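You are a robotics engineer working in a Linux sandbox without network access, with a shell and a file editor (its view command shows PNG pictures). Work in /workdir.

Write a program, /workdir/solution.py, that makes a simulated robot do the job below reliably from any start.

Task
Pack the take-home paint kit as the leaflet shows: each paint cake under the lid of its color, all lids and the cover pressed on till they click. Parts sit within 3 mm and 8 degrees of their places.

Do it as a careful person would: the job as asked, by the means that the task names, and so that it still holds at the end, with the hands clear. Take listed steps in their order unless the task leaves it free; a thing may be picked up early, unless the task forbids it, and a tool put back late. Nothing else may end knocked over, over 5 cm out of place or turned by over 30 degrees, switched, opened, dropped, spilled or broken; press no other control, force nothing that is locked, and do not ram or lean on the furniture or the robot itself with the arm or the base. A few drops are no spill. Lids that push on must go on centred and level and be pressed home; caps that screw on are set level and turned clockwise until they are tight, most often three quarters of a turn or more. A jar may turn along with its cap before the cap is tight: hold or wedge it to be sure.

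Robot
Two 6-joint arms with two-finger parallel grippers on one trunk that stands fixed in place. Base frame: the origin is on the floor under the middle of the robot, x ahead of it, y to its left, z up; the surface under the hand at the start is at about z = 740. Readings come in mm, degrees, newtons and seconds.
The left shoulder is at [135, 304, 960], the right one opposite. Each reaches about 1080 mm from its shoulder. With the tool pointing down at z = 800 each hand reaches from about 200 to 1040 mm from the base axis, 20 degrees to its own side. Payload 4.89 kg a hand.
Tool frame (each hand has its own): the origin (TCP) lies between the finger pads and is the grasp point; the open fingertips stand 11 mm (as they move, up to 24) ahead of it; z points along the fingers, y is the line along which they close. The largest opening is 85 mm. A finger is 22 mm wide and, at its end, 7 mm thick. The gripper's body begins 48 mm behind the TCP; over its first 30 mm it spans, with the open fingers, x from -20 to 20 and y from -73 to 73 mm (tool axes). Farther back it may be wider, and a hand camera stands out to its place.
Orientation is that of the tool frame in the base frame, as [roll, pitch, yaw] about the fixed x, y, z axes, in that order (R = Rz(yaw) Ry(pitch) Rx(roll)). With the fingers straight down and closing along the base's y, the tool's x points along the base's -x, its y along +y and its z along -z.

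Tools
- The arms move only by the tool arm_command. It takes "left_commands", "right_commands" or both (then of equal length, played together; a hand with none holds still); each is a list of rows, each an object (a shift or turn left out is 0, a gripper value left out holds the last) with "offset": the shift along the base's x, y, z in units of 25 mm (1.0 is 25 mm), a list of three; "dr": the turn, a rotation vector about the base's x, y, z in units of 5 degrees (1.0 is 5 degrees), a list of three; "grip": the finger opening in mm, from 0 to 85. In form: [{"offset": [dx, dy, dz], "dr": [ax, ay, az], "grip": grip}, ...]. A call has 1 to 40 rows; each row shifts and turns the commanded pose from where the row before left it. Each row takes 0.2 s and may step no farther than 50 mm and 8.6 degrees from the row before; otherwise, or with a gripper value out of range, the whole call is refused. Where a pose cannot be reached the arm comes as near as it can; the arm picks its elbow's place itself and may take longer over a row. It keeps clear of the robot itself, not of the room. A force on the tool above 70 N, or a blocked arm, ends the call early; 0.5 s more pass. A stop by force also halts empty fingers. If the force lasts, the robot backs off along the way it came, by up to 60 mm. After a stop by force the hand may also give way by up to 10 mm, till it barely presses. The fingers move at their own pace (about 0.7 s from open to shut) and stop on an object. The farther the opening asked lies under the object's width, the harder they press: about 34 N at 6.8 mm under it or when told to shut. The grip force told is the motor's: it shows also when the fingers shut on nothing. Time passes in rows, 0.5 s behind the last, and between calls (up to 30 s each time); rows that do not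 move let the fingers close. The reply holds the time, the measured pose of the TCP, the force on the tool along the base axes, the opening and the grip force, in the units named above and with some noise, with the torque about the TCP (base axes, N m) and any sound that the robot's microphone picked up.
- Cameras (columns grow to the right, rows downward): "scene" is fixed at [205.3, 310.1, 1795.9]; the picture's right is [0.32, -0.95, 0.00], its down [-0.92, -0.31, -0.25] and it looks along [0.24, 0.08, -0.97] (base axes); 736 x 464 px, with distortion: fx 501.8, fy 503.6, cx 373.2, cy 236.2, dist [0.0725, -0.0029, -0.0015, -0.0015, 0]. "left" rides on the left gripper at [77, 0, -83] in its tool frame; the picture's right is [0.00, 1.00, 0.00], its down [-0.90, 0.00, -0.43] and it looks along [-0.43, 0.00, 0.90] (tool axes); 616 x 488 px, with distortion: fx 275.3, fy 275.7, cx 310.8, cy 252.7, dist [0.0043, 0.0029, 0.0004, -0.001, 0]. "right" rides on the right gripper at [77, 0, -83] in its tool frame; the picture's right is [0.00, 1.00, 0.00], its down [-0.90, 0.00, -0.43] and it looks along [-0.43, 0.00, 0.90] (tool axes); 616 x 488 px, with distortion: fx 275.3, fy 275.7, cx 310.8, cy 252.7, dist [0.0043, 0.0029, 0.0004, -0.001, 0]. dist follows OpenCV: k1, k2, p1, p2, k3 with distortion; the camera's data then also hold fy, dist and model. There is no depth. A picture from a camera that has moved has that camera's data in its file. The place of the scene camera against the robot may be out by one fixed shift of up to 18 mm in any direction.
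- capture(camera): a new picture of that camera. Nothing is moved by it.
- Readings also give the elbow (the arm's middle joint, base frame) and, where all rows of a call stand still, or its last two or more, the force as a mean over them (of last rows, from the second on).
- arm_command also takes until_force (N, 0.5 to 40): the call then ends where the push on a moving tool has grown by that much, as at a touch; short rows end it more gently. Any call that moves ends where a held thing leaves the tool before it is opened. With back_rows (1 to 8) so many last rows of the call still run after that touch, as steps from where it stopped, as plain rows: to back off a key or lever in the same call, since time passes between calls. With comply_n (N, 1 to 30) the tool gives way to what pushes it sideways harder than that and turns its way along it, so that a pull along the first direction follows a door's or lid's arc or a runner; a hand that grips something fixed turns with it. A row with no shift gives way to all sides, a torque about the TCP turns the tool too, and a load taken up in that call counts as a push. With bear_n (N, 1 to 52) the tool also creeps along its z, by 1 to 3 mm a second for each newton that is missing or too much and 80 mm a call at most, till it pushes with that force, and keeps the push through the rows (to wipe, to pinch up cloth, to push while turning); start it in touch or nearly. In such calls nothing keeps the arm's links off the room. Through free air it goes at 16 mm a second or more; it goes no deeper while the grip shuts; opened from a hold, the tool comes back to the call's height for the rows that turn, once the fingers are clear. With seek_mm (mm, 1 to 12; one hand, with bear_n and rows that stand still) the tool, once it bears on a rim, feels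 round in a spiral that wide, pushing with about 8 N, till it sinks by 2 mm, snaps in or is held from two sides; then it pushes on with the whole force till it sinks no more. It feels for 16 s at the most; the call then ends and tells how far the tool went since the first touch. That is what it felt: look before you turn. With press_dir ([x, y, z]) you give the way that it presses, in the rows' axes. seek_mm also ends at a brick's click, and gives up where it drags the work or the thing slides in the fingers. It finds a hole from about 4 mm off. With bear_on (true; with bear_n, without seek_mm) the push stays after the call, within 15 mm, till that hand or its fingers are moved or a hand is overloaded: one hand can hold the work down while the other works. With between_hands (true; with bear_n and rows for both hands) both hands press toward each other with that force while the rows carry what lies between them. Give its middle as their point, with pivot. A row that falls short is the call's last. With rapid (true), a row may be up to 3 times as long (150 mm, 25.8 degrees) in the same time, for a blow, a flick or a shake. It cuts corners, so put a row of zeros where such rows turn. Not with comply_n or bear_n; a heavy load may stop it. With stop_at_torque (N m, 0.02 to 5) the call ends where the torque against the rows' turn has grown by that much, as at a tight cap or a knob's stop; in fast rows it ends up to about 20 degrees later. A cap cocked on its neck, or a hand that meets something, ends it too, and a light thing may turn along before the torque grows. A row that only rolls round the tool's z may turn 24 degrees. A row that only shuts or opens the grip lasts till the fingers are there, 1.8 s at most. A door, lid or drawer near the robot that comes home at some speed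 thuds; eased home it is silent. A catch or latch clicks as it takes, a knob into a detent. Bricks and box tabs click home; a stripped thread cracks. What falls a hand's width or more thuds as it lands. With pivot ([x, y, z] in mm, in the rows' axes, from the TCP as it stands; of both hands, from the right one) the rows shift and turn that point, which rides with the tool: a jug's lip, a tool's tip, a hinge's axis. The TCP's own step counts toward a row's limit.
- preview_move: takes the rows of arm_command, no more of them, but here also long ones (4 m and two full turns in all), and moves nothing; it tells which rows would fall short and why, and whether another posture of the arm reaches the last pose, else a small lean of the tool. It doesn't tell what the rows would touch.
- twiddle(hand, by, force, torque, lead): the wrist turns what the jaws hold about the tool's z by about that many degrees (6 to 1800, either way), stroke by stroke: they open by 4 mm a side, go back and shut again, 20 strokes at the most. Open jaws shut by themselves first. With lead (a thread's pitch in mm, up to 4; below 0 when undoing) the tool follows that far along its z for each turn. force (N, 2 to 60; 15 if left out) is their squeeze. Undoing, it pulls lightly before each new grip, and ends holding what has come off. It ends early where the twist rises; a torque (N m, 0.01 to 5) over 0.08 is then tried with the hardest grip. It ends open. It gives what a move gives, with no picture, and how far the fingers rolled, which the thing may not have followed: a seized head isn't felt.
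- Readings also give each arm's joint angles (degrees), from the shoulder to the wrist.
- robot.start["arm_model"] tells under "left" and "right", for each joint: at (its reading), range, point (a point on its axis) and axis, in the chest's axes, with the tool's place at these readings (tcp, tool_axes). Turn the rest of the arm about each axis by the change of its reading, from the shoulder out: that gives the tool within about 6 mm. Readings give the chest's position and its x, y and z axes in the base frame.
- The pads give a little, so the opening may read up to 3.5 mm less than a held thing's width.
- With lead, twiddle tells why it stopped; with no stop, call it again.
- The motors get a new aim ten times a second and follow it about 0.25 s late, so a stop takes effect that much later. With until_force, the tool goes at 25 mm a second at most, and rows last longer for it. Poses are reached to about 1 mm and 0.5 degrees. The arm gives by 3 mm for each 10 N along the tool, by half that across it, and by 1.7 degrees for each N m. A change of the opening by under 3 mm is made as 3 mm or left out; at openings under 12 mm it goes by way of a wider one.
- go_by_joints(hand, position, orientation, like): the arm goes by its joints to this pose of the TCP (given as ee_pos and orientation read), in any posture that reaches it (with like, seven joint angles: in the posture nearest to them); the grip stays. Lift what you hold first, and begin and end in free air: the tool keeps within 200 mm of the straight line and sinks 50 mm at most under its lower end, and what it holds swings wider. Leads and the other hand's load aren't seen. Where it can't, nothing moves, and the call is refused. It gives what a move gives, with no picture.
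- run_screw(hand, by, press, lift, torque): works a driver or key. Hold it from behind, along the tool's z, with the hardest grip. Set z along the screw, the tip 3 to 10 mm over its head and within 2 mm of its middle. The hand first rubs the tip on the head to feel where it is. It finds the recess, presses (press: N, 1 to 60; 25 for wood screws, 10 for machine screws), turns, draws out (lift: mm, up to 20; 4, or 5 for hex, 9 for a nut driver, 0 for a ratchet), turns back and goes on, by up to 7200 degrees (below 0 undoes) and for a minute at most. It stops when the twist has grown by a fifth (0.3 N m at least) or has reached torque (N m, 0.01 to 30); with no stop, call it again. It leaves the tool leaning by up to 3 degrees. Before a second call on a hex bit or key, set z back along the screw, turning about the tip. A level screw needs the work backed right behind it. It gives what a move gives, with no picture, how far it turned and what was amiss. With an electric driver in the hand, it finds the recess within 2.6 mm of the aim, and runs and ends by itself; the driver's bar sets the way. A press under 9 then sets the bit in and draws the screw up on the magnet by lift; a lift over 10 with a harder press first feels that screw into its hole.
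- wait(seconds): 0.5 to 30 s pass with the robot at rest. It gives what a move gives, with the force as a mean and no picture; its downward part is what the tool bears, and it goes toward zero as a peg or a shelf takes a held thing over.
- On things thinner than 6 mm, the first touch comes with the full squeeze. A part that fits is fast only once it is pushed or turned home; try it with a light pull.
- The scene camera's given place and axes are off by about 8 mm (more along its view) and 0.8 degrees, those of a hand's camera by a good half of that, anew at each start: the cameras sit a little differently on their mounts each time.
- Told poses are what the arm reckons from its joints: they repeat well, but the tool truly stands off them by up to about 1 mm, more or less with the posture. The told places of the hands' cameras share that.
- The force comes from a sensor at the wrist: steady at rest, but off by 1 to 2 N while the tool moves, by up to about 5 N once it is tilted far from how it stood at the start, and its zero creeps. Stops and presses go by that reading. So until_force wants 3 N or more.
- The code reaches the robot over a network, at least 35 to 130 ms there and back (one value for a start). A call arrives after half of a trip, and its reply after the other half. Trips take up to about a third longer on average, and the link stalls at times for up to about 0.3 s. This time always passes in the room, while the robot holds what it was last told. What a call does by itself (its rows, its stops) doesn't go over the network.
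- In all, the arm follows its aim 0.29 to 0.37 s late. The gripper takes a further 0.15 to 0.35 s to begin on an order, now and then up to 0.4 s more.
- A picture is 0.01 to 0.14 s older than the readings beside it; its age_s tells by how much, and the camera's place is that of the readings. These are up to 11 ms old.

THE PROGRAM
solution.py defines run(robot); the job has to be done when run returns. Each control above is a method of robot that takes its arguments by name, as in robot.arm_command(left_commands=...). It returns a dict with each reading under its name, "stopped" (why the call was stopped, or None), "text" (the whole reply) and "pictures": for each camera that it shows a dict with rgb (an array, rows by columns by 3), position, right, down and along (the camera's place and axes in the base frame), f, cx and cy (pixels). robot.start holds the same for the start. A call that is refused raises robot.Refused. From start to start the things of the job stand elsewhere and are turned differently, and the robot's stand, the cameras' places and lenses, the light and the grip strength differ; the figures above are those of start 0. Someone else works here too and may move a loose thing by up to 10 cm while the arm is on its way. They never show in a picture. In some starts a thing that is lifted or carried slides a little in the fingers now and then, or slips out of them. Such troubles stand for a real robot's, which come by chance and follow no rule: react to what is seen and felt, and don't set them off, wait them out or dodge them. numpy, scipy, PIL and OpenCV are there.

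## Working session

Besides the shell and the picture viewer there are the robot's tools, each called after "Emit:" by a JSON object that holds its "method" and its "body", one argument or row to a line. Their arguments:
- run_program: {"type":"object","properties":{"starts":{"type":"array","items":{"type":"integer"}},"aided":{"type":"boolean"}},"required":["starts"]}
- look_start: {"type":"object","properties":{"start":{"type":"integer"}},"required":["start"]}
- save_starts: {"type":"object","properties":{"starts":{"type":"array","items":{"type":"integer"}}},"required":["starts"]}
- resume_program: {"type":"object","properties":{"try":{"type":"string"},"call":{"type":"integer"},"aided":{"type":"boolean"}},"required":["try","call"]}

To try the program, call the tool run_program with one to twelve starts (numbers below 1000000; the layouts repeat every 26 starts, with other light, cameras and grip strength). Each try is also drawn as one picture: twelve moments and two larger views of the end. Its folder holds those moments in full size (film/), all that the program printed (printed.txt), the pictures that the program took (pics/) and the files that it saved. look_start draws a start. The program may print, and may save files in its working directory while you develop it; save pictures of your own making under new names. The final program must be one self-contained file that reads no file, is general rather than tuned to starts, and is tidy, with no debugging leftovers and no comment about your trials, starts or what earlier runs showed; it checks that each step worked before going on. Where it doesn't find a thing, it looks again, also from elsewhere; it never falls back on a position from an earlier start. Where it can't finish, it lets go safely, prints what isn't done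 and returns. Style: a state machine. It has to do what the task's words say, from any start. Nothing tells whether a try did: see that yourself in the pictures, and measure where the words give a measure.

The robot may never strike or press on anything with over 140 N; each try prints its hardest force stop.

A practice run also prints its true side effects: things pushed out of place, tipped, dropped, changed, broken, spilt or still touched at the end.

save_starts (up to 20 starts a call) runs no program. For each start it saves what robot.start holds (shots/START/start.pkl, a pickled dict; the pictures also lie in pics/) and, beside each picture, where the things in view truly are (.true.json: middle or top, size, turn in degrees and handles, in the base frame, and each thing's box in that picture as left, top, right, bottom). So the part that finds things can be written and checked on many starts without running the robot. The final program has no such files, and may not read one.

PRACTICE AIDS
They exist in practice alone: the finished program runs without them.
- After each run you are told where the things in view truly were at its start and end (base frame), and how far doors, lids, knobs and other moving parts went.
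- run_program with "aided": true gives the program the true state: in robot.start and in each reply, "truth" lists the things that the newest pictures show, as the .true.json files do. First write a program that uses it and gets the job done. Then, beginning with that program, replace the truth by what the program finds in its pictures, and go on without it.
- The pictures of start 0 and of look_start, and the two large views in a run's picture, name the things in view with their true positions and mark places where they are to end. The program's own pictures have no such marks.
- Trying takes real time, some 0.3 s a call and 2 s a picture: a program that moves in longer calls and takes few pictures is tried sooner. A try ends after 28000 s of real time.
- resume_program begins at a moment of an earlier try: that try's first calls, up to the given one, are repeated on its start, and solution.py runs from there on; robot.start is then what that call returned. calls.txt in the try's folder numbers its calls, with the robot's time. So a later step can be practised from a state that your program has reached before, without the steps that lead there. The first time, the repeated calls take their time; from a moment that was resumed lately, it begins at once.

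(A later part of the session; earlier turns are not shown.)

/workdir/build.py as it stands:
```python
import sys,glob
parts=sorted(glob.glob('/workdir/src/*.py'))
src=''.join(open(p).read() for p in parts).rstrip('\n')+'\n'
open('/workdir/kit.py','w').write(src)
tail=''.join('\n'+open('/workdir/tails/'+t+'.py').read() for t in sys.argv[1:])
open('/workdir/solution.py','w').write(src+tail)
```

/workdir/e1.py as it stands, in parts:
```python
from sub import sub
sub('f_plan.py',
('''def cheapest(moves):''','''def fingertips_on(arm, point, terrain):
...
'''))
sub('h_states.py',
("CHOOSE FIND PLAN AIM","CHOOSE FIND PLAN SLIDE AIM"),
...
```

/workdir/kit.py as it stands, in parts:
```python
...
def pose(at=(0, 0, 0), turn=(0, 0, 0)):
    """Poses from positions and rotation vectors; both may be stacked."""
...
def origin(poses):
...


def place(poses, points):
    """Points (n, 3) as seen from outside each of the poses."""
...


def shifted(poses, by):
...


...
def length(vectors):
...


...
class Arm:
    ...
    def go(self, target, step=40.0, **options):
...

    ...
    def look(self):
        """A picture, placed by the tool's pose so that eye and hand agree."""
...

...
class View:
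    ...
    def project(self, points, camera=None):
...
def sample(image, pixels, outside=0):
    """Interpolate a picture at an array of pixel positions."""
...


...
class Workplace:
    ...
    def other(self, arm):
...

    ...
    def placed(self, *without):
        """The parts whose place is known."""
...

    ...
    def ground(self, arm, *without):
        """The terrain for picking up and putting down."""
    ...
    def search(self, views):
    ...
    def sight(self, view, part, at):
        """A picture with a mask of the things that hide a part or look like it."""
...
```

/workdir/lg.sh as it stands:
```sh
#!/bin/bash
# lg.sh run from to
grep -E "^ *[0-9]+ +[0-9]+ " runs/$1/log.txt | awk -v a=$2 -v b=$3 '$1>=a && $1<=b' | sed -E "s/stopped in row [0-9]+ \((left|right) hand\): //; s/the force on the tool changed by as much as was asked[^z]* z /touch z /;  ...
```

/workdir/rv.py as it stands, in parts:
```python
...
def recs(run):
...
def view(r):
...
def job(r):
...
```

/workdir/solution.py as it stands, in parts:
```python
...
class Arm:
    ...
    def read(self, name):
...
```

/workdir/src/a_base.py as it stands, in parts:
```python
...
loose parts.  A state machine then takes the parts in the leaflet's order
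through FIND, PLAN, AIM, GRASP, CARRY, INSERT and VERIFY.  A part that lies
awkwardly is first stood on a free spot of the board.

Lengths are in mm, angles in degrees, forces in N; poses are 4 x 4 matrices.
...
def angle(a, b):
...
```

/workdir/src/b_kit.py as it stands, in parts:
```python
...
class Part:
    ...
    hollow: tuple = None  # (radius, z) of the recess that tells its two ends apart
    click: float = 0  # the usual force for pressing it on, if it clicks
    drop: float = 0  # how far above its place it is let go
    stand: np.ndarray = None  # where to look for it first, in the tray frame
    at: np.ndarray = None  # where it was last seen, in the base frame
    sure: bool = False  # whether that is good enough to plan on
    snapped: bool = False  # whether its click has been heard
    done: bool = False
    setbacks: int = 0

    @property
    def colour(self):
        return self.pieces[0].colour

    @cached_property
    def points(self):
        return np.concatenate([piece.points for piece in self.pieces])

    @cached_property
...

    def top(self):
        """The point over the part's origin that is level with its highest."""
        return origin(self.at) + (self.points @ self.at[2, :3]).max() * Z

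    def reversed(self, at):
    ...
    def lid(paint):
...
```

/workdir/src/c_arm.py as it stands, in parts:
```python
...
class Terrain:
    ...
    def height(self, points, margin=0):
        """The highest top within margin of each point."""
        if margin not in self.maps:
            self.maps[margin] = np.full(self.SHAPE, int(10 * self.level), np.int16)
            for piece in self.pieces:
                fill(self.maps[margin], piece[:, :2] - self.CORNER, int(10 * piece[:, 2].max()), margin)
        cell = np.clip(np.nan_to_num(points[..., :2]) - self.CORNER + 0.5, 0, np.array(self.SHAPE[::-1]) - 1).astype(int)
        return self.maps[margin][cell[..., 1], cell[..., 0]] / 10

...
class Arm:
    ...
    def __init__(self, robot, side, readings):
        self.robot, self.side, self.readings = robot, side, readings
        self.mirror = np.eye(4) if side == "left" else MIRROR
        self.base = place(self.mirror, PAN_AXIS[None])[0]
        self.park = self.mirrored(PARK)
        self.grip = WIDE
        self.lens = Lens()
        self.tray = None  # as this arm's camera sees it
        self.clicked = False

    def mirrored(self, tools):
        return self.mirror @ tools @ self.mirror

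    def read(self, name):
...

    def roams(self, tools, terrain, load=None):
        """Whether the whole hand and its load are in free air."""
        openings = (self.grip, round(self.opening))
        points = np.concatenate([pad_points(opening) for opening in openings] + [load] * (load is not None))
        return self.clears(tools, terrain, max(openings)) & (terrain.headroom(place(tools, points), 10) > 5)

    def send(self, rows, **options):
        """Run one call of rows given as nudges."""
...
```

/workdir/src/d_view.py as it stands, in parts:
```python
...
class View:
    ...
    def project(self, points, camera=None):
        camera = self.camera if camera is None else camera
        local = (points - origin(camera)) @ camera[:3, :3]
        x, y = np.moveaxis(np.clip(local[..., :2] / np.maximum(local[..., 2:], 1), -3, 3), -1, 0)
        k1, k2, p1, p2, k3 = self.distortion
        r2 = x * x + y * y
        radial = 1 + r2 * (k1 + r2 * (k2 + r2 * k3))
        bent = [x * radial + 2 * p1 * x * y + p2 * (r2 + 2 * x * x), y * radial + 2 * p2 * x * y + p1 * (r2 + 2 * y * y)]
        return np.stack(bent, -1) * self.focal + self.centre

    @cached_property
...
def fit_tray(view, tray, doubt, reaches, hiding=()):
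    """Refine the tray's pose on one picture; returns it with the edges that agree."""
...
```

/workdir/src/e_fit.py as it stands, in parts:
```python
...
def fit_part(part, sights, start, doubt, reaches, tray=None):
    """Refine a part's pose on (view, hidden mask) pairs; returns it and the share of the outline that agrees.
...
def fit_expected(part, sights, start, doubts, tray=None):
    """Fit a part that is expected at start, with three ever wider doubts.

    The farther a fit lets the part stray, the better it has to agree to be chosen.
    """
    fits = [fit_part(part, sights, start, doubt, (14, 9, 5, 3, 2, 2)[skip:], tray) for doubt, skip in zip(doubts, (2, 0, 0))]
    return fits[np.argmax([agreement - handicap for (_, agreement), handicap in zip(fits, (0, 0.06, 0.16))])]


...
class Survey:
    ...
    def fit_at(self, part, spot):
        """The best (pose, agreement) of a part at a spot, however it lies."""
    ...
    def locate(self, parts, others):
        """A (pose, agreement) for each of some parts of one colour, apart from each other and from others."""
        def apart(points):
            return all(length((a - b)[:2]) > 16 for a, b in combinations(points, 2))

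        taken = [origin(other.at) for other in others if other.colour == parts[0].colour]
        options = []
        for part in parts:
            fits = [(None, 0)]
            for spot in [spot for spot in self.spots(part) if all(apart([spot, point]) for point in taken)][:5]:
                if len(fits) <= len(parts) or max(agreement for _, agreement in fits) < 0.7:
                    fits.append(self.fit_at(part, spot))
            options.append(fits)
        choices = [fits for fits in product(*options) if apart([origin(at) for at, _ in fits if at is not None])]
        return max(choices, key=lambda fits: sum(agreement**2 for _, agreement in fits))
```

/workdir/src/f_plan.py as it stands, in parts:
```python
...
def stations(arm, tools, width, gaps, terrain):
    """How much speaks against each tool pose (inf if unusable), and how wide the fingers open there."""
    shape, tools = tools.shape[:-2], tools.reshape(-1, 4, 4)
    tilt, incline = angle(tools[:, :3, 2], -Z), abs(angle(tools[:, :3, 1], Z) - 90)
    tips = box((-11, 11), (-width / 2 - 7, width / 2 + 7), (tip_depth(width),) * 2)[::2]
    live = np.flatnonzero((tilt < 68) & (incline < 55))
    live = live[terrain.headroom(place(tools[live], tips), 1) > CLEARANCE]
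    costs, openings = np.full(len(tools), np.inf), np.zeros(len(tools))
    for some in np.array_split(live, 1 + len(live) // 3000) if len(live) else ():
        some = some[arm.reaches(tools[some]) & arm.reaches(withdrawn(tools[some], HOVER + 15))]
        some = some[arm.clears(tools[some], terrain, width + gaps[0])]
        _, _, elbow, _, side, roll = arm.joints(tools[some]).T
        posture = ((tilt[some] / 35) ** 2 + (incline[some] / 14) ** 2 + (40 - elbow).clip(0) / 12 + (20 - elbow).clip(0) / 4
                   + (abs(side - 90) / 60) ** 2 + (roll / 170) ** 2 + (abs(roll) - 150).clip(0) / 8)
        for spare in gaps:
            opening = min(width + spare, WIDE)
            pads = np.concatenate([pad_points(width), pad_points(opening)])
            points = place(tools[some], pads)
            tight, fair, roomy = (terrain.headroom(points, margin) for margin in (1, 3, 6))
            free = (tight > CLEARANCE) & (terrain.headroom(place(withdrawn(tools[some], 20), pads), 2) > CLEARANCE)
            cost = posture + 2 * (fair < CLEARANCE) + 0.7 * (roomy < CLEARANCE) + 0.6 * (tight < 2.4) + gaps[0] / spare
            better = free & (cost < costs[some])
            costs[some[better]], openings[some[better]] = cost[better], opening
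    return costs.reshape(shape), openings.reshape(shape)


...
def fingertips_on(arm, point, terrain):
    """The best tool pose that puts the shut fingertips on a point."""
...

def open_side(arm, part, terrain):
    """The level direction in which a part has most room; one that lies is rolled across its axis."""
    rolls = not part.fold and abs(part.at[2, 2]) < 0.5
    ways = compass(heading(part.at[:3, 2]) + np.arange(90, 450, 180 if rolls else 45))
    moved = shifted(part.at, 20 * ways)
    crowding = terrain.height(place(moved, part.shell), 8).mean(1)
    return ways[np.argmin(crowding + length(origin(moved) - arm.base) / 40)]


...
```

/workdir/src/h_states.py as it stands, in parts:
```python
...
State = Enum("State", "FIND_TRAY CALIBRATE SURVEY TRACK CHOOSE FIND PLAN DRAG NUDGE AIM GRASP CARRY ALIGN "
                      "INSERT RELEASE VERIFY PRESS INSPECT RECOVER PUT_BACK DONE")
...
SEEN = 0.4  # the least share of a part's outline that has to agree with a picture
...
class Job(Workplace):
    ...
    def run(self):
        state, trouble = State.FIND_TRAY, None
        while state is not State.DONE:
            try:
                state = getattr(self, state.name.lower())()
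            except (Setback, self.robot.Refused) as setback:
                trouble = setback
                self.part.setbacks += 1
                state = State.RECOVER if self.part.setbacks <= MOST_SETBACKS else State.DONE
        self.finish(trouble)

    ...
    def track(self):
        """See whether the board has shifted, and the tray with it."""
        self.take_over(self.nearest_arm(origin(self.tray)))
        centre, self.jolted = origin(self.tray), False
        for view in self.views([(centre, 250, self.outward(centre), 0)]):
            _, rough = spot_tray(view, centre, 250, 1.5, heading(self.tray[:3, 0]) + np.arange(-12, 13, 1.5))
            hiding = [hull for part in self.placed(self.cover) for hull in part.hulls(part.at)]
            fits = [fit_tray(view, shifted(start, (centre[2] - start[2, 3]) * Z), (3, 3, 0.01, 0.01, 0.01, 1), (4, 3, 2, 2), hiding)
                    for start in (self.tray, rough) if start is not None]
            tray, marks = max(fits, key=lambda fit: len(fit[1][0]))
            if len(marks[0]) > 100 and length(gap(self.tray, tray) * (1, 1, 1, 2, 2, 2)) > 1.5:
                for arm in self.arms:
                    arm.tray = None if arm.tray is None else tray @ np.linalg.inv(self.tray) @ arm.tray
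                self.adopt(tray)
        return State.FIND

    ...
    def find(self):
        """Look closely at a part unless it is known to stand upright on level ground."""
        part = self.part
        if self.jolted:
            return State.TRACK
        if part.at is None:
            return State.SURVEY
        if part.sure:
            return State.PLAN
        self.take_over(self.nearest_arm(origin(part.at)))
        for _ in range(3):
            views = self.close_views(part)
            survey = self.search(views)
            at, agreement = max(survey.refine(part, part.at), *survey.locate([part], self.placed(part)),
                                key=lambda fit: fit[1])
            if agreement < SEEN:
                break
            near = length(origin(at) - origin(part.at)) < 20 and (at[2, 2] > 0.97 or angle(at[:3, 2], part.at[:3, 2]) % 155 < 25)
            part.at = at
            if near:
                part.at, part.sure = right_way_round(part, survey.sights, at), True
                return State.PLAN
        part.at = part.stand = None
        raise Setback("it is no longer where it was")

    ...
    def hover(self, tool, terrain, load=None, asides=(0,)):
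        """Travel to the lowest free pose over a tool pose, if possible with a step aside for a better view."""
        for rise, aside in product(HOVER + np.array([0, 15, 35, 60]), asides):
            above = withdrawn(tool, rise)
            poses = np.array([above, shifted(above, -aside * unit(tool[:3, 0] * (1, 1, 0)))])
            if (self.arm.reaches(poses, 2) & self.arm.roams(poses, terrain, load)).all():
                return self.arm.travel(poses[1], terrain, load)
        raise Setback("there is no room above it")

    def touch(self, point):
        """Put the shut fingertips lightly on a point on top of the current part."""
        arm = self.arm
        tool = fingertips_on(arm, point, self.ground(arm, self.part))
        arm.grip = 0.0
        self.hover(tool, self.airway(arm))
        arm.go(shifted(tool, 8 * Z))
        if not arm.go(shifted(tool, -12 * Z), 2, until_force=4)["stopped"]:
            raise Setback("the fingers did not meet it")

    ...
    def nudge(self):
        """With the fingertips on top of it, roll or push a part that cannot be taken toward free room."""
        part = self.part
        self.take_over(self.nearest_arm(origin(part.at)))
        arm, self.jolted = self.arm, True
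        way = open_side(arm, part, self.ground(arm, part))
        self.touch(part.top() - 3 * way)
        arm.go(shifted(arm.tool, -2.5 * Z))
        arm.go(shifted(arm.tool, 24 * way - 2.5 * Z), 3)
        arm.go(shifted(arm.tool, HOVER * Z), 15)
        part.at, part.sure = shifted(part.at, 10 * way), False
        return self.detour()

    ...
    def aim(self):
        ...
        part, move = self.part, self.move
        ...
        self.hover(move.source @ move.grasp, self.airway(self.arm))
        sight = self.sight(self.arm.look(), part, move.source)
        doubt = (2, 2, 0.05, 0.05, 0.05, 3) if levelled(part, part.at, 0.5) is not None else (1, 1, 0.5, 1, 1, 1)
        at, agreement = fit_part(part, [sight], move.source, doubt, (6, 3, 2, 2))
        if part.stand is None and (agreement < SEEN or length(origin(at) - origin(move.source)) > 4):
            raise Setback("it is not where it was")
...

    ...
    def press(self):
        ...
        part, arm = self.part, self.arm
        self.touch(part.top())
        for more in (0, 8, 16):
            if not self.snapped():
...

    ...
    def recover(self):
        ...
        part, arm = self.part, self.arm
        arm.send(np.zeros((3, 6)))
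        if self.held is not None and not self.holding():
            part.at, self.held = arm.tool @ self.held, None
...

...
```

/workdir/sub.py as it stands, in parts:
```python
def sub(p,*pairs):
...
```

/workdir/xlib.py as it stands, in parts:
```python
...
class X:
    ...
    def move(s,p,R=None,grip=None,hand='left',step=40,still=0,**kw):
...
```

View /workdir/v/a.png

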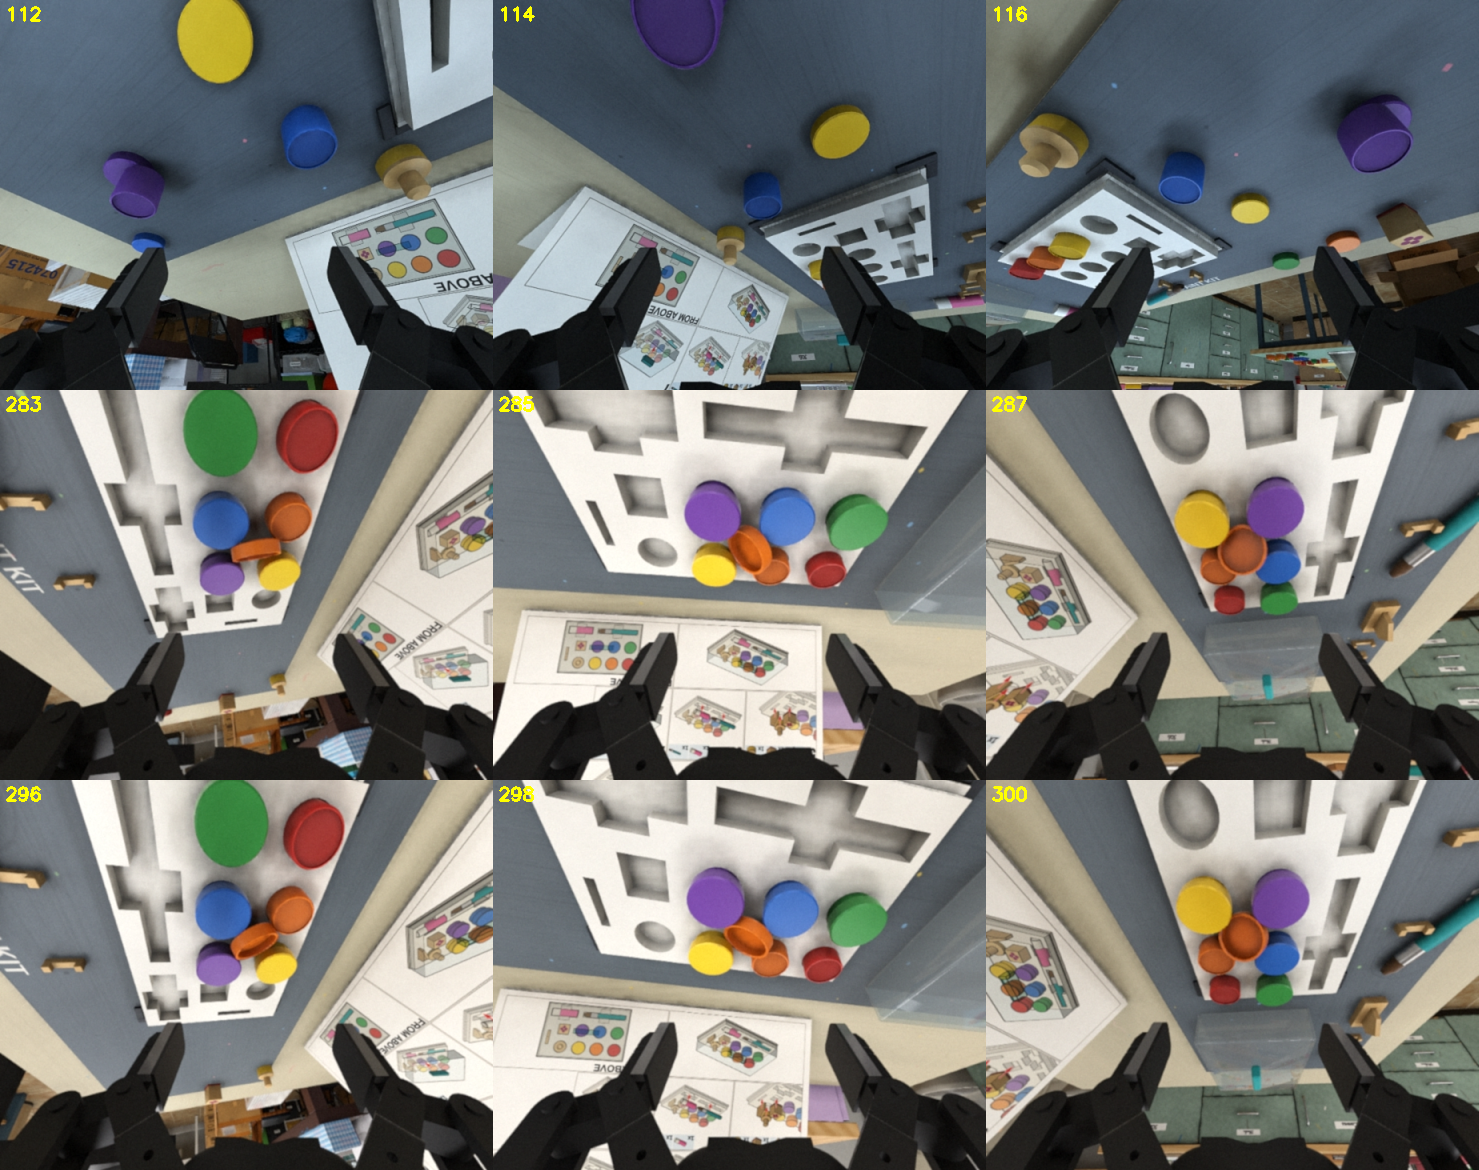

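```bash
cd /workdir && cat > t17.py <<'E'
from rv import *
import collections
D=collections.defaultdict(list)
for run in sorted(glob.glob('runs/027_*'))+sorted(glob.glob('runs/024_*'))[:6]:
    for r in recs(run[5:]):
        if r['state']!='aim' : continue
        J,p=job(r); v=view(r)
        if p.name not in('house','brush','stick','stamp','dauber','cover') and r['n']%5: continue
        _,h=J.sight(v,p,p.at)
        s=sample(h,v.project(place(p.at,p.pieces[0].points)),1).mean()
        D[p.name.split()[-1]].append(round(float(s),2))
for k,v in D.items(): print(k,sorted(v))
E
python t17.py
```

```text
cake [0.0, 0.0, 0.0, 0.0, 0.0, 0.0, 0.0, 0.0, 0.0, 0.0, 0.0, 0.0, 0.0, 0.0, 0.0, 0.0, 0.0, 0.0, 0.0, 0.0, 0.0, 0.0, 0.0, 0.0, 0.0, 0.0, 0.0, 0.0, 0.0, 0.0, 0.0, 0.0, 0.0, 0.01]
lid [0.0, 0.0, 0.0, 0.0, 0.0, 0.0, 0.0, 0.0, 0.0, 0.0, 0.0, 0.0, 0.0, 0.0, 0.0, 0.0, 0.0, 0.0, 0.0, 0.0, 0.0, 0.0, 0.0, 0.0, 0.0, 0.0, 0.04]
house [0.0, 0.0, 0.0, 0.0, 0.0, 0.0, 0.0, 0.0, 0.0, 0.0, 0.0, 0.0, 0.0, 0.0, 0.0, 0.0, 0.0, 0.0, 0.0, 0.0, 0.0, 0.0, 0.0, 0.0, 0.0, 0.0, 0.0, 0.0, 0.0, 0.0, 0.2, 0.37, 0.8, 0.8, 0.82, 0.84, 0.84, 0.87, 0.88, 0.88, 0.88, 0.89, 0.91, 0.93, 0.95, 1.0, 1.0, 1.0, 1.0, 1.0, 1.0, 1.0, 1.0, 1.0, 1.0, 1.0, 1.0, 1.0]
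stamp [0.0, 0.0, 0.0, 0.0, 0.0, 0.0, 0.0, 0.0, 0.0, 0.0, 0.0, 0.0, 0.0, 0.0, 0.0, 0.0, 0.0, 0.0, 0.0, 0.0, 0.0, 0.0, 0.0, 0.0]
dauber [0.0, 0.0, 0.0, 0.0, 0.0, 0.0, 0.0, 0.0, 0.0, 0.0, 0.0, 0.0, 0.0, 0.0, 0.0, 0.0, 0.0, 0.0, 0.0, 0.0, 0.0, 0.0, 0.0, 0.0, 0.0, 0.0]
stick [0.0, 0.0, 0.0, 0.0, 0.0, 0.0, 0.0, 0.0, 0.0, 0.0, 0.0, 0.0, 0.0, 0.0, 0.0, 0.0, 0.0, 0.0, 0.0, 0.13]
brush [0.0, 0.0, 0.0, 0.0, 0.0, 0.0, 0.0, 0.0, 0.0, 0.0, 0.0, 0.0, 0.0, 0.0, 0.0, 0.0, 0.0, 0.0, 0.0, 0.0, 0.0, 0.0, 0.0, 0.12]
cover [0.0, 0.0, 0.0, 0.0, 0.0, 0.0, 0.0, 0.0, 0.0, 0.0, 0.0, 0.0, 0.0, 0.0, 0.0, 0.0, 0.0, 0.0, 0.0, 0.0, 0.0]
```

```bash
cd /workdir && python - <<'E'
from sub import sub
sub('h_states.py',
('''        sight = self.sight(self.arm.look(), part, move.source)
        doubt =''','''        view, hidden = sight = self.sight(self.arm.look(), part, move.source)
        if sample(hidden, view.project(place(move.source, part.pieces[0].points)), 1).mean() > 0.5:
            return State.GRASP  # from here it cannot be told from its holder
        doubt ='''),
("if part.stand is None and (agreement < SEEN or length(origin(at) - origin(move.source)) > 4):","if agreement < SEEN or length(origin(at) - origin(move.source)) > 4:"),
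('''    def touch(self, point):
        """Put the shut fingertips lightly on a point on top of the current part."""
        arm = self.arm
        tool = fingertips_on(arm, point, self.ground(arm, self.part))
''','''    def touch(self, aside=0):
        """Put the shut fingertips lightly on top of the current part."""
        part, arm = self.part, self.arm
        height = part.peak()[2]
        tool = fingertips_on(arm, origin(part.at) + aside + height * Z, self.ground(arm, part))
'''),
("shifted(tool, -12 * Z), 2, until_force=4)","shifted(tool, -(height + 8) * Z), 2, until_force=4)"),
("        self.touch(part.top())\n","        self.touch()\n"),
('''        way = open_side(arm, part, self.ground(arm, part))
        self.touch(part.top() - 3 * way)
        arm.go(shifted(arm.tool, -2.5 * Z))
        arm.go(shifted(arm.tool, 24 * way - 2.5 * Z), 3)
''','''        ways = ways_out(arm, part, self.ground(arm, part))
        way = ways[part.nudges // 2 % len(ways)]
        part.nudges += 1
        self.touch(-3 * way)
        arm.go(shifted(arm.tool, 30 * way), 1.5, bear_n=6, press_dir=[0, 0, -1])
'''),
("shifted(part.at, 10 * way), False","shifted(part.at, 15 * way), False"),
)
sub('b_kit.py',('''    def top(self):
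        """The point over the part's origin that is level with its highest."""
        return origin(self.at) + (self.points @ self.at[2, :3]).max() * Z
''','''    def peak(self):
        """The way from the part's origin to the middle of its highest points."""
        points = self.points @ self.at[:3, :3].T
        return points[points[:, 2] > points[:, 2].max() - 1].mean(0)
'''),("    setbacks: int = 0\n","    setbacks: int = 0\n    nudges: int = 0\n"))
sub('f_plan.py',('''def open_side(arm, part, terrain):
    """The level direction in which a part has most room; one that lies is rolled across its axis."""
''','''def ways_out(arm, part, terrain):
    """Level directions for nudging a part, best first: toward room, up what it leans on, across a rolling axis."""
'''),
("    return ways[np.argmin(crowding + length(origin(moved) - arm.base) / 40)]","    return ways[np.argsort(crowding - ways @ part.peak() + length(origin(moved) - arm.base) / 40)]"))
sub('e_fit.py',('''        def apart(points):
            return all(length((a - b)[:2]) > 16 for a, b in combinations(points, 2))

        taken = [origin(other.at) for other in others if other.colour == parts[0].colour]
        options = []
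        for part in parts:
            fits = [(None, 0)]
            for spot in [spot for spot in self.spots(part) if all(apart([spot, point]) for point in taken)][:5]:
                if len(fits) <= len(parts) or max(agreement for _, agreement in fits) < 0.7:
                    fits.append(self.fit_at(part, spot))
            options.append(fits)
        choices = [fits for fits in product(*options) if apart([origin(at) for at, _ in fits if at is not None])]
''','''        def apart(*poses):
            return all(length(origin(a - b)) > 16 for a, b in combinations([p for p in poses if p is not None], 2))

        taken = [other.at for other in others if other.colour == parts[0].colour]
        options = []
        for part in parts:
            fits = [(None, 0)]
            spots = self.spots(part)[:5 + len(taken)]
            for spot in sorted(spots, key=lambda spot: not all(apart(pose(spot + 8 * Z), at) for at in taken)):
                if len(fits) <= len(parts) or max(agreement for _, agreement in fits) < 0.7:
                    fit = self.fit_at(part, spot)
                    fits += [fit] * all(apart(fit[0], at) for at in taken)
            options.append(fits)
        choices = [fits for fits in product(*options) if apart(*(at for at, _ in fits))]
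'''))
E
python build.py; cat > t18.py <<'E'
from rv import *
run='027_start77'
for n0,n1,st in [(112,116,'find'),(120,135,'survey'),(120,183,'survey')]:
    R=[r for r in recs(run) if n0<=r['n']<=n1 and r['state']==st]; J,p=job(R[0])
    S=J.search([view(r) for r in R]); lid=[q for q in J.parts if q.name=='purple lid'][0]
    if st=='find': F=S.locate([p],J.placed(p))
    else: p.at=lid.at=None; F=S.locate([p,lid],J.placed())
    print([(None if a is None else (origin(a),a[2,:3]),round(g,2)) for a,g in F], S.spots(p))
E
python t18.py; cat s2.py
```

```text
[((array([ 611.3, -115. ,  775.8]), array([-0., -0.,  1.])), np.float64(0.7))] [array([ 610.9, -117.3,  751.5])]
[(None, 0), ((array([ 598.5, -114.1,  760.7]), array([ 0.4, -0.1,  0.9])), np.float64(0.48))] [array([ 600.3, -115.2,  751.5])]
[((array([ 606.8, -116.1,  776.4]), array([0.3, 0.5, 0.8])), np.float64(0.39)), ((array([ 598.2, -114.6,  756.3]), array([-0., -0.,  1.])), np.float64(0.47))] [array([ 600.3, -115.2,  751.5])]
# offline survey on recorded first surveys; compare with truth
from rv import *
import sys,time
for run in sys.argv[1:]:
    R=recs(run); k=[i for i,r in enumerate(R) if r['state']=='survey'][0]; e=k
    while R[e]['state']=='survey': e+=1
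    J,_=job(R[e]); J.tray=R[k]['tray']
    old={p.name:p.at for p in J.parts}; t=time.time()
    S=J.search([view(r) for r in R[k:e]]); o=[]; ag=[]
    for p in J.parts: p.at=None if p.stand is None else J.tray@p.stand
    for c in COLOURS:
        g=[p for p in J.parts if p.colour==c and p.at is None]
        for p,(at,a) in zip(g,g and S.locate(g,J.placed())):
            p.at=at; ag.append(a)
            if at is None or a<.62 or length(origin(at)-origin(old[p.name]))>2.5: o.append('%s %.2f %s old %s'%(p.name,a,None if at is None else origin(at),origin(old[p.name])))
    print(run,e-k,'views',round(time.time()-t),'s min %.2f'%min(ag),*o,sep=' | ')
```

```bash
cd /workdir && (python s2.py 027_start52 027_start53 027_start56 027_start59 027_start61 027_start66 > v/s2a.txt & python s2.py 027_start68 027_start70 027_start72 027_start74 027_start75 027_start77 > v/s2b.txt; wait); cat v/s2a.txt v/s2b.txt; python mkres.py 027_start66 287 FIND only
```

```text
027_start52 | 8 | views | 10 | s min 0.68
027_start53 | 8 | views | 8 | s min 0.67
027_start56 | 8 | views | 9 | s min 0.66
027_start59 | 8 | views | 12 | s min 0.56 | stamp 0.56 [ 720.6 -108.4  768.1] old [ 720.  -109.3  766.6]
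027_start61 | 8 | views | 9 | s min 0.71
027_start66 | 8 | views | 11 | s min 0.57 | stamp 0.57 [ 614.1 -258.8  766.7] old [ 614.1 -258.8  766.7]
027_start68 | 8 | views | 12 | s min 0.68
027_start70 | 8 | views | 11 | s min 0.61 | stamp 0.61 [ 696.7 -373.4  761.6] old [ 696.7 -373.4  761.6]
027_start72 | 8 | views | 11 | s min 0.68
027_start74 | 8 | views | 9 | s min 0.69
027_start75 | 8 | views | 11 | s min 0.69
027_start77 | 8 | views | 11 | s min 0.65
287 find orange lid 10
```

Emit:
{"method": "resume_program", "body": {
  "try": "027_start66",
  "call": 287,
  "aided": true
}}

```text
start 66: the program ran to its end; ended at 625 s after 64 calls; force stops 0; side effects: none; picture: runs/028_start66/film.png
truly, at the start (base frame, mm): paint cake middle [507.0, -78.0, 759.0], turned 152.0 degrees; paint cake middle [771.0, -243.0, 766.0], turned -130.0 degrees; paint cake middle [725.0, -49.0, 766.0], turned -64.0 degrees; paint cake middle [709.0, -218.0, 766.0], turned 35.0 degrees; paint cake middle [717.0, 105.0, 766.0], turned -151.0 degrees; paint cake middle [617.0, -94.0, 766.0], turned 136.0 degrees; paint dauber middle [731.0, -290.0, 771.0], turned -109.0 degrees; flower stamp middle [614.0, -259.0, 768.0], turned 120.0 degrees; wooden house middle [916.0, 251.0, 772.0], turned -135.0 degrees; kit brush middle [808.0, 164.0, 759.0], turned 16.0 degrees; paste stick middle [1027.0, 358.0, 762.0], turned -84.0 degrees; paint lid middle [494.0, -186.0, 753.0], turned -3.0 degrees; paint lid middle [675.0, 12.0, 757.0], turned 61.0 degrees; paint lid middle [555.0, -38.0, 752.0], turned 19.0 degrees; paint lid middle [693.0, -344.0, 757.0], turned 104.0 degrees; paint lid middle [783.0, -123.0, 757.0], turned -49.0 degrees
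truly, at the end (base frame, mm): paint cake middle [978.0, 57.0, 771.0], turned 44.0 degrees; paint cake middle [944.0, 22.0, 771.0], turned -79.0 degrees; paint cake middle [908.0, -13.0, 771.0], turned -52.0 degrees; paint cake middle [943.0, 93.0, 771.0], turned 75.0 degrees; paint cake middle [907.0, 58.0, 771.0], turned -168.0 degrees; paint cake middle [873.0, 23.0, 771.0], turned 119.0 degrees; paint dauber middle [731.0, -290.0, 771.0], turned -109.0 degrees; flower stamp middle [614.0, -259.0, 768.0], turned 120.0 degrees; wooden house middle [916.0, 251.0, 772.0], turned -135.0 degrees; kit brush middle [808.0, 164.0, 759.0], turned 16.0 degrees; paste stick middle [1027.0, 358.0, 763.0], turned -84.0 degrees; paint lid middle [493.0, -186.0, 753.0], turned -4.0 degrees; paint lid middle [944.0, 22.0, 783.0], turned -90.0 degrees; paint lid middle [908.0, -13.0, 783.0], turned -116.0 degrees; paint lid middle [943.0, 93.0, 783.0], turned 119.0 degrees; paint lid middle [907.0, 58.0, 783.0], turned -40.0 degrees
Stopped at the orange lid: None. Not done: red lid, house, stamp, dauber, stick, brush, cover.
t 624 real 123 314 side orange lid
```

```bash
cd /workdir && ./lg.sh 028_start66 287 460; python mkres.py 027_start70 316 RECOVER only
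```

```text
 289 510 tray 228 [0.4 -0.2 0. -0. -0. 0.1]
 289 510 tray 228 [1.5 -1.3 0. -0. -0. 0.1]
 289 510 track orange lid -> FIND [884.1 27.9 768.8] -45.0
 295 520 locate orange lid 0.78 [911.3 22.8 785.1] tilt 134
 295 520 ends orange lid [] 
 295 520 find orange lid -> PLAN at [911.3 22.8 785.1] tilt 134 TRUE d=[-0.7 -0.2 -0.9] tilt 136
 298 525 {uf: 4} touch z 808.6 F [1.4, 0.6, 1.5] 
 299 529 {'bear_n': 6} None z 815.3 F [4.4, -8.0, 6.5] 
 300 535 nudge orange lid -> CHOOSE 
 302 537 tray 224 [-0.1 0.9 0. -0. -0. 0.]
 302 537 tray 224 [0.9 -0.1 0. -0. -0. 0.]
 302 537 track orange lid -> FIND [884.1 27.9 768.8] -45.0
 308 547 locate orange lid 0.61 [923.3 45.9 792.2] tilt 50
 314 558 locate orange lid 0.71 [924.4 45.1 791.2] tilt 126
 314 558 ends orange lid [] 
 314 558 find orange lid -> PLAN at [924.4 45.1 791.2] tilt 126 TRUE d=[0.4 -0.9 -1.8] tilt 128
 314 558 plan orange lid -> AIM l SIDE up [0.9 0. 0.4] 30.8 w37 tilt 31/34 inc 12 open 17/9 el 56/39
 316 564 aim orange lid -> GRASP at [924.4 45.1 791.2] tilt 126 TRUE d=[0.4 -0.9 -1.8] tilt 128
 319 570 grasp orange lid -> CARRY opening 36.8
 321 573 fit orange lid 0.75* 0.76 0.79 [0.2 0.2 0.2 -0.2 -1.3 1.3]
 324 576 {uf: 5} touch z 780.7 F [1.2, -2.6, 1.6] 
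 324 578 insert orange lid -> RELEASE rest [-0.8 -0.3 -0.7 -0.1 -0.1 0.]
 332 590 locate orange lid 0.84 [585.1 -78.8 757.2] tilt 0
 332 590 find orange lid -> PLAN at [585.1 -78.8 757.2] tilt 0 TRUE d=[0.1 0.2 0.2] tilt 0
 332 590 plan orange lid -> AIM l 6.6 w37 tilt 23/22 inc 0 open 17/9 el 100/33
 334 595 aim 0.85 [-0.1 0.2 -0.1 -0.1 0.1 -0.]
 334 595 aim orange lid -> GRASP at [585. -78.7 757.1] tilt 0 TRUE d=[-0. 0.3 0.1] tilt 0
 337 601 grasp orange lid -> CARRY opening 36.8
 339 604 fit orange lid 0.76* 0.76 0.76 [-0.5 0.5 -0.1 -0.1 0.4 0.]
 339 604 tray 110 [0.3 1.1 0.3 -0. -0. 0.]
 342 607 {uf: 5} touch z 805.5 F [0.2, 0.6, 0.8] 
 342 610 insert orange lid -> RELEASE rest [0.4 -0.3 0.9 0. 0.2 -0.5]
 345 612 fit orange lid 0.66* 0.67 0.70 [0.9 -0.6 0.7 -0.3 -0.5 0.1]
 345 612 verify orange lid -> PRESS at [943.5 21.9 782.7] tilt 0 TRUE d=[-0.5 -0.1 -1.3] tilt 0
 348 615 {uf: 4} touch z 815.2 F [0.2, 1.1, 1.7] 
 349 617 {'bear_n': 22} None snap z 813.3 F [-3.2, 3.2, 17.0] 
 350 620 press orange lid -> CHOOSE 
313 aim house 12
```

Emit:
{"method": "resume_program", "body": {
  "try": "027_start70",
  "call": 316,
  "aided": true
}}

```text
start 70: the program ran to its end; ended at 620 s after 26 calls; force stops 0; side effects: none; picture: runs/029_start70/film.png
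truly, at the start (base frame, mm): paint cake middle [611.0, -412.0, 766.0], turned -173.0 degrees; paint cake middle [580.0, -175.0, 766.0], turned -122.0 degrees; paint cake middle [639.0, -260.0, 766.0], turned 98.0 degrees; paint cake middle [518.0, -204.0, 766.0], turned -122.0 degrees; paint cake middle [703.0, -180.0, 766.0], turned -135.0 degrees; paint cake middle [535.0, -381.0, 759.0], turned -38.0 degrees; paint dauber middle [740.0, -271.0, 771.0], turned -151.0 degrees; flower stamp middle [697.0, -374.0, 763.0], turned 8.0 degrees; wooden house middle [845.0, 180.0, 772.0], turned -135.0 degrees; kit brush middle [677.0, 80.0, 758.0], turned 158.0 degrees; paste stick middle [937.0, 301.0, 762.0], turned -50.0 degrees; paint lid middle [660.0, -320.0, 757.0], turned 55.0 degrees; paint lid middle [612.0, 14.0, 754.0], turned -147.0 degrees; paint lid middle [608.0, -107.0, 757.0], turned 76.0 degrees; paint lid middle [536.0, -64.0, 754.0], turned -67.0 degrees; paint lid middle [483.0, -149.0, 757.0], turned -125.0 degrees
truly, at the end (base frame, mm): paint cake middle [907.0, -14.0, 771.0], turned -129.0 degrees; paint cake middle [872.0, -49.0, 771.0], turned -116.0 degrees; paint cake middle [838.0, -84.0, 771.0], turned 116.0 degrees; paint cake middle [872.0, 22.0, 771.0], turned -136.0 degrees; paint cake middle [837.0, -13.0, 771.0], turned -143.0 degrees; paint cake middle [803.0, -48.0, 771.0], turned -109.0 degrees; paint dauber middle [740.0, -271.0, 771.0], turned -151.0 degrees; flower stamp middle [695.0, -400.0, 754.0], turned 3.0 degrees; wooden house middle [759.0, -126.0, 777.0], turned 135.0 degrees; kit brush middle [677.0, 80.0, 758.0], turned 158.0 degrees; paste stick middle [937.0, 301.0, 762.0], turned -50.0 degrees; paint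 lid middle [907.0, -14.0, 784.0], turned 69.0 degrees; paint lid middle [872.0, -49.0, 783.0], turned 74.0 degrees; paint lid middle [838.0, -84.0, 783.0], turned 54.0 degrees; paint lid middle [872.0, 22.0, 783.0], turned 162.0 degrees; paint lid middle [837.0, -13.0, 783.0], turned -150.0 degrees
Stopped at the house: None. Not done: stamp, dauber, stick, brush, cover.
t 620 real 137 seek house
```

```bash
cd /workdir && for f in runs/0{17,19,20,21,24,27}_*/log.txt; do grep -B1 -A1 "held thing left" $f | grep -v "^--" | sed -E "s/stopped in row ([0-9]+) \((left|right) hand\): /row \1 /; s/ +/ /g" | cut -c1-110 | paste - - - | sed "s|^|${f:5:12} |" | cut -c1-260; done
```

```text
019_start12/  196 334 grasp yellow lid -> CARRY opening 36.8	 197 334 {} row 5 the held thing left the tool; the commanded pose is now the measured one z 834.6 F [-0.9, -0	 197 336 !! carry yellow lid Setback('the arm was stopped: row 5 the held thing left the
019_start12/  198 337 recover yellow lid -> FIND 		
019_start14/  292 511 grasp dauber -> CARRY opening 14.8	 293 511 {} row 9 the held thing left the tool; the commanded pose is now the measured one z 871.3 F [0.1, -0.	 293 513 !! carry dauber Setback('the arm was stopped: row 9 the held thing left the tool; t
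019_start14/  294 514 recover dauber -> FIND 	 312 556 grasp dauber -> CARRY opening 14.8	 313 556 {} row 10 the held thing left the tool; the commanded pose is now the measured one thud z 889.7 F [1.
019_start14/  313 558 !! carry dauber Setback('the arm was stopped: row 10 the held thing left the tool; the commanded pose	 314 560 recover dauber -> FIND 	 432 784 grasp cover -> CARRY opening 14.0
019_start14/  433 784 {} row 4 the held thing left the tool; the commanded pose is now the measured one z 901.7 F [-0.1, -0	 433 786 !! carry cover Setback('the arm was stopped: row 4 the held thing left the tool; the commanded pose i	 434 787 recover cover ->
019_start18/  191 334 grasp green lid -> CARRY opening 35.5	 192 334 {} row 1 the held thing left the tool; the commanded pose is now the measured one z 823.3 F [0.4, 0.8	 192 335 !! carry green lid Setback('the arm was stopped: row 1 the held thing left the t
019_start18/  194 338 recover green lid -> FIND 		
019_start25/  65 127 grasp yellow cake -> CARRY opening 31.1	 66 127 {} row 1 the held thing left the tool; the commanded pose is now the measured one z 819.5 F [1.3, 0.2,	 66 128 !! carry yellow cake Setback('the arm was stopped: row 1 the held thing left the
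019_start25/  68 131 recover yellow cake -> FIND 	 347 600 grasp stamp -> CARRY opening 28.1	 348 600 {} row 7 the held thing left the tool; the commanded pose is now the measured one z 840.4 F [-0.7, -0
019_start25/  348 602 !! carry stamp Setback('the arm was stopped: row 7 the held thing left the tool; the commanded pose i	 349 604 recover stamp -> FIND 	
020_start22/  181 325 grasp green lid -> CARRY opening 36.9	 182 325 {} row 5 the held thing left the tool; the commanded pose is now the measured one z 833.9 F [-0.1, -0	 182 326 !! carry green lid Setback('the arm was stopped: row 5 the held thing left the t
020_start22/  183 328 recover green lid -> FIND 	 374 673 inspect cover -> CHOOSE 	 377 679 {} row 1 the held thing left the tool; the commanded pose is now the measured one z 827.2 F [0.9, -2.
020_start22/  380 688 drag cover -> CHOOSE 		
020_start5/l  325 607 grasp dauber -> CARRY opening 14.5	 326 607 {} row 4 the held thing left the tool; the commanded pose is now the measured one z 858.4 F [0.0, -0.	 326 609 !! carry dauber Setback('the arm was stopped: row 4 the held thing left the tool; t
020_start5/l  327 610 recover dauber -> FIND 		
021_start7/l  301 551 grasp orange lid -> CARRY opening 36.8	 302 551 {} row 4 the held thing left the tool; the commanded pose is now the measured one z 845.2 F [0.0, 0.0	 302 552 !! carry orange lid Setback('the arm was stopped: row 4 the held thing left the
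021_start7/l  303 554 recover orange lid -> FIND 		
021_start8/l  479 836 fit house 0.79* 0.80 0.82 [-0. 0.2 0.2 -0.5 1. 0.5]	 481 837 {'until_force': 6} row 7 the held thing left the tool; the commanded pose is now the measured one z 7	 481 838 !! insert house Setback('it slipped out of the fingers')
024_start26/  327 607 !! grasp house Setback('the fingers did not close on it')	 329 608 {} row 3 the held thing left the tool; the commanded pose is now the measured one z 811.4 F [-0.5, 1.	 329 610 recover house -> FIND 
024_start26/  341 636 grasp house -> CARRY opening 37.9	 342 636 {} row 21 the held thing left the tool; the commanded pose is now the measured one z 841.7 F [0.8, -0	 342 641 !! carry house Setback('it slipped out of the fingers')
024_start26/  381 724 aim house -> GRASP at [462.4 437.9 772.7] tilt 90 TRUE d=[-0.6 -0.1 0.7] tilt 98	 383 727 {} row 1 the held thing left the tool; the commanded pose is now the measured one z 797.7 F [-0.7, 0.	 383 729 !! grasp house Setback('the fingers d
024_start26/  402 770 grasp house -> CARRY opening 37.9	 403 770 {} row 8 the held thing left the tool; the commanded pose is now the measured one z 823.5 F [1.1, -0.	 404 773 fit house 0.07* 0.11 0.13 [-0. -0.2 -0. 0. -0. -0. ]
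024_start38/  46 88 grasp yellow cake -> CARRY opening 31.6	 47 88 {} row 1 the held thing left the tool; the commanded pose is now the measured one z 836.9 F [0.2, -0.9,	 47 88 !! carry yellow cake Setback('the arm was stopped: row 1 the held thing left the t
024_start38/  48 90 recover yellow cake -> FIND 		
024_start43/  243 416 !! grasp red lid Setback('the fingers did not close on it')	 245 417 {} row 3 the held thing left the tool; the commanded pose is now the measured one z 808.1 F [-0.1, -0	 245 418 recover red lid -> FIND 
027_start56/  401 714 aim house -> GRASP at [793.5 293.5 769. ] tilt 89 TRUE d=[ 0.5 0.5 -2. ] tilt 90	 404 718 {} row 3 the held thing left the tool; the commanded pose is now the measured one z 831.9 F [1.4, 2.8	 404 719 !! grasp house Setback('it did not co
027_start68/  430 754 grasp house -> CARRY opening 38.1	 431 754 {} row 7 the held thing left the tool; the commanded pose is now the measured one z 853.2 F [-0.5, 0.	 431 756 !! carry house Setback('the arm was stopped: row 7 the held thing left the tool; the
027_start68/  432 758 recover house -> FIND 		
027_start70/  313 556 aim house -> GRASP at [844.9 180.5 771.7] tilt 0 TRUE d=[-0.1 0.5 -0.3] tilt 0	 316 560 {} row 3 the held thing left the tool; the commanded pose is now the measured one z 838.2 F [-0.7, 0.	 316 561 !! grasp house Setback('it did not come
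027_start74/  492 864 verify brush -> CHOOSE at [808.2 236.3 764.8] tilt 90 TRUE d=[0.2 0.3 0.8] tilt 162	 495 871 {} row 1 the held thing left the tool; the commanded pose is now the measured one z 827.7 F [0.4, -0.	 498 879 drag cover -> CHOOSE 
```

```bash
cd /workdir && python build.py && awk 'length>120{print FILENAME":"FNR": "length}' src/*.py; python -m pyflakes solution.py 2>&1 | head; python - <<'E'
import re,ast,collections
s=open('solution.py').read(); T=ast.parse(s)
names=set()
for n in ast.walk(T):
    if isinstance(n,(ast.FunctionDef,ast.ClassDef)): names.add(n.name)
    if isinstance(n,ast.Name) and isinstance(n.ctx,ast.Store): names.add(n.id)
    if isinstance(n,ast.Attribute) and isinstance(n.ctx,ast.Store): names.add(n.attr)
    if isinstance(n,ast.alias): names.add(n.asname or n.name)
    if isinstance(n,ast.arg): names.add(n.arg)
print([k for k in names if len(re.findall(r'\b%s\b'%k,s))<2])
# unused locals and arguments
for f in ast.walk(T):
    if isinstance(f,ast.FunctionDef):
        st={n.id for n in ast.walk(f) if isinstance(n,ast.Name) and isinstance(n.ctx,ast.Store)}|{a.arg for a in f.args.args}
        ld={n.id for n in ast.walk(f) if isinstance(n,ast.Name) and isinstance(n.ctx,ast.Load)}
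        if st-ld-{'_','self'}: print(f.name,st-ld-{'_'})
E
grep -n "Survey(" -r src; cat build.py
```

```text
src/c_arm.py:98: 121
src/d_view.py:34: 121
src/e_fit.py:90: 125
src/f_plan.py:94: 124
src/h_states.py:93: 132
src/h_states.py:128: 129
python3.13: No module named pyflakes
['align', 'calibrate', 'carry', 'verify', 'inspect', 'find', 'recover', 'put_back', 'find_tray', 'choose']
src/g_job.py:129:        return Survey(views, self.tray, self.leaflet, self.packed())
import sys,glob
parts=sorted(glob.glob('/workdir/src/*.py'))
src=''.join(open(p).read() for p in parts).rstrip('\n')+'\n'
open('/workdir/kit.py','w').write(src)
tail=''.join('\n'+open('/workdir/tails/'+t+'.py').read() for t in sys.argv[1:])
open('/workdir/solution.py','w').write(src+tail)
```

```bash
cd /workdir && python - <<'E'
from sub import sub
sub('c_arm.py',
('''        cell = np.clip(np.nan_to_num(points[..., :2]) - self.CORNER + 0.5, 0, np.array(self.SHAPE[::-1]) - 1).astype(int)
''','''        last = np.array(self.SHAPE[::-1]) - 1
        cell = np.clip(np.nan_to_num(points[..., :2]) - self.CORNER + 0.5, 0, last).astype(int)
'''),
('''        self.clicked = False

    def mirrored''','''        self.clicked = False
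        self.aimed = self.park  # the tool pose at which it last meant to work
        self.failures = []  # such poses at which something went wrong

    def mirrored'''),
('''    def roams(self''','''    def mistrust(self, tools):
        """How much speaks against tool poses for being like those at which something went wrong."""
        unlike = (tools[:, None] - np.reshape(self.failures, (-1, 4, 4))) * (1.6, 1.6, 1.6, 0.12)
        return 3 * np.exp(-np.sum(unlike**2, (2, 3))).sum(1)

    def roams(self'''))
sub('d_view.py',('''        bent = [x * radial + 2 * p1 * x * y + p2 * (r2 + 2 * x * x), y * radial + 2 * p2 * x * y + p1 * (r2 + 2 * y * y)]
''','''        bent = [x * radial + 2 * p1 * x * y + p2 * (r2 + 2 * x * x),
                y * radial + 2 * p2 * x * y + p1 * (r2 + 2 * y * y)]
'''))
sub('e_fit.py',('''    fits = [fit_part(part, sights, start, doubt, (14, 9, 5, 3, 2, 2)[skip:], tray) for doubt, skip in zip(doubts, (2, 0, 0))]
''','''    fits = [fit_part(part, sights, start, doubt, (14, 9, 5, 3, 2, 2)[skip:], tray)
            for doubt, skip in zip(doubts, (2, 0, 0))]
'''))
sub('f_plan.py',('''        posture = ((tilt[some] / 35) ** 2 + (incline[some] / 14) ** 2 + (40 - elbow).clip(0) / 12 + (20 - elbow).clip(0) / 4
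                   + (abs(side - 90) / 60) ** 2 + (roll / 170) ** 2 + (abs(roll) - 150).clip(0) / 8)
''','''        posture = ((tilt[some] / 35) ** 2 + (incline[some] / 14) ** 2 + arm.mistrust(tools[some])
                   + (40 - elbow).clip(0) / 12 + (20 - elbow).clip(0) / 4
                   + (abs(side - 90) / 60) ** 2 + (roll / 170) ** 2 + (abs(roll) - 150).clip(0) / 8)
'''))
sub('h_states.py',
('''            fits = [fit_tray(view, shifted(start, (centre[2] - start[2, 3]) * Z), (3, 3, 0.01, 0.01, 0.01, 1), (4, 3, 2, 2), hiding)
                    for start in (self.tray, rough) if start is not None]
''','''            starts = [shifted(start, (centre[2] - start[2, 3]) * Z) for start in (self.tray, rough) if start is not None]
            fits = [fit_tray(view, start, (3, 3, 0.01, 0.01, 0.01, 1), (4, 3, 2, 2), hiding) for start in starts]
'''),
('''            near = length(origin(at) - origin(part.at)) < 20 and (at[2, 2] > 0.97 or angle(at[:3, 2], part.at[:3, 2]) % 155 < 25)
            part.at = at
            if near:
''','''            near = length(origin(at) - origin(part.at)) < 20
            facing_its_ends = at[2, 2] > 0.97 or angle(at[:3, 2], part.at[:3, 2]) % 155 < 25
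            part.at = at
            if near and facing_its_ends:
'''),
("  # from here it cannot be told from its holder","  # from here it cannot be told from what is behind it"),
('''for a better view."""
''','''for a better view."""
        self.arm.aimed = tool
'''),
('''        arm.send(np.zeros((3, 6)))
        if self.held is not None and not''','''        arm.failures.append(arm.aimed)
        arm.send(np.zeros((3, 6)))
        if self.held is not None and not'''),
("except (Setback, self.robot.Refused) as setback:","except (Setback, self.robot.Refused, np.linalg.LinAlgError) as setback:"),
)
sub('a_base.py',('''through FIND, PLAN, AIM, GRASP, CARRY, INSERT and VERIFY.  A part that lies
awkwardly is first stood on a free spot of the board.
''','''through FIND, PLAN, AIM, GRASP, CARRY, ALIGN, INSERT, RELEASE and VERIFY, and
lids and the cover on through PRESS.  A part that lies awkwardly is first stood
on a free spot of the board.  A step that fails leads to RECOVER, from where
the part is looked for and taken afresh.
'''))
E
python build.py; awk 'length>120{print FILENAME":"FNR": "length}' src/*.py; python t13.py | head -12
```

```text
src/h_states.py:93: 121
021_start19 332 [815.7 167.  771.3] [ 0.5  0.7 -0.6]
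    house l SIDE 67.3 w38 tilt 29/29 inc 26 open 17/9 el 37/63 [617.3  23.7 765.7] [ 0.5  0.7 -0.6] 0.7
    house l SIDE 40.4 w6 tilt 47/29 inc 43 open 17/9 el 74/53 [617.3  23.7 770.6] [1. 0. 0.] 2.7
    house l 8.0 w6 tilt 52/37 inc 0 open 17/9 el 120/90 [794.9  50.4 776.6] [0. 0. 1.] 0.1
024_start41 349 [463.3 534.9 779.5] [ 0.6  0.8 -0.2]
    house l SIDE 21.7 w40 tilt 0/56 inc 0 open 9/9 el 135/75 [507.9 193.  771.1] [1. 0. 0.] 0.8
    house l 7.8 w6 tilt 52/37 inc 0 open 17/9 el 132/152 [526.8 447.4 777.1] [0. 0. 1.] 0.2
024_start26 318 [387.  625.2 754.7] [ 0.  1. -0.]
    house l SIDE 26.4 w38 tilt 60/29 inc 0 open 17/9 el 151/122 [618.5 120.9 771.7] [0. 0. 1.] 0.1
    house l 3.4 w6 tilt 0/0 inc 0 open 17/9 el 100/128 [527.  397.2 776.7] [0. 0. 1.] 0.2
024_start26 351 [494.2 446.2 772.7] [0. 1. 0.]
    house l SIDE 27.5 w44 tilt 0/0 inc 0 open 17/9 el 134/105 [596.5 120.9 754.7] [-0.  1. -0.] 1.1
```

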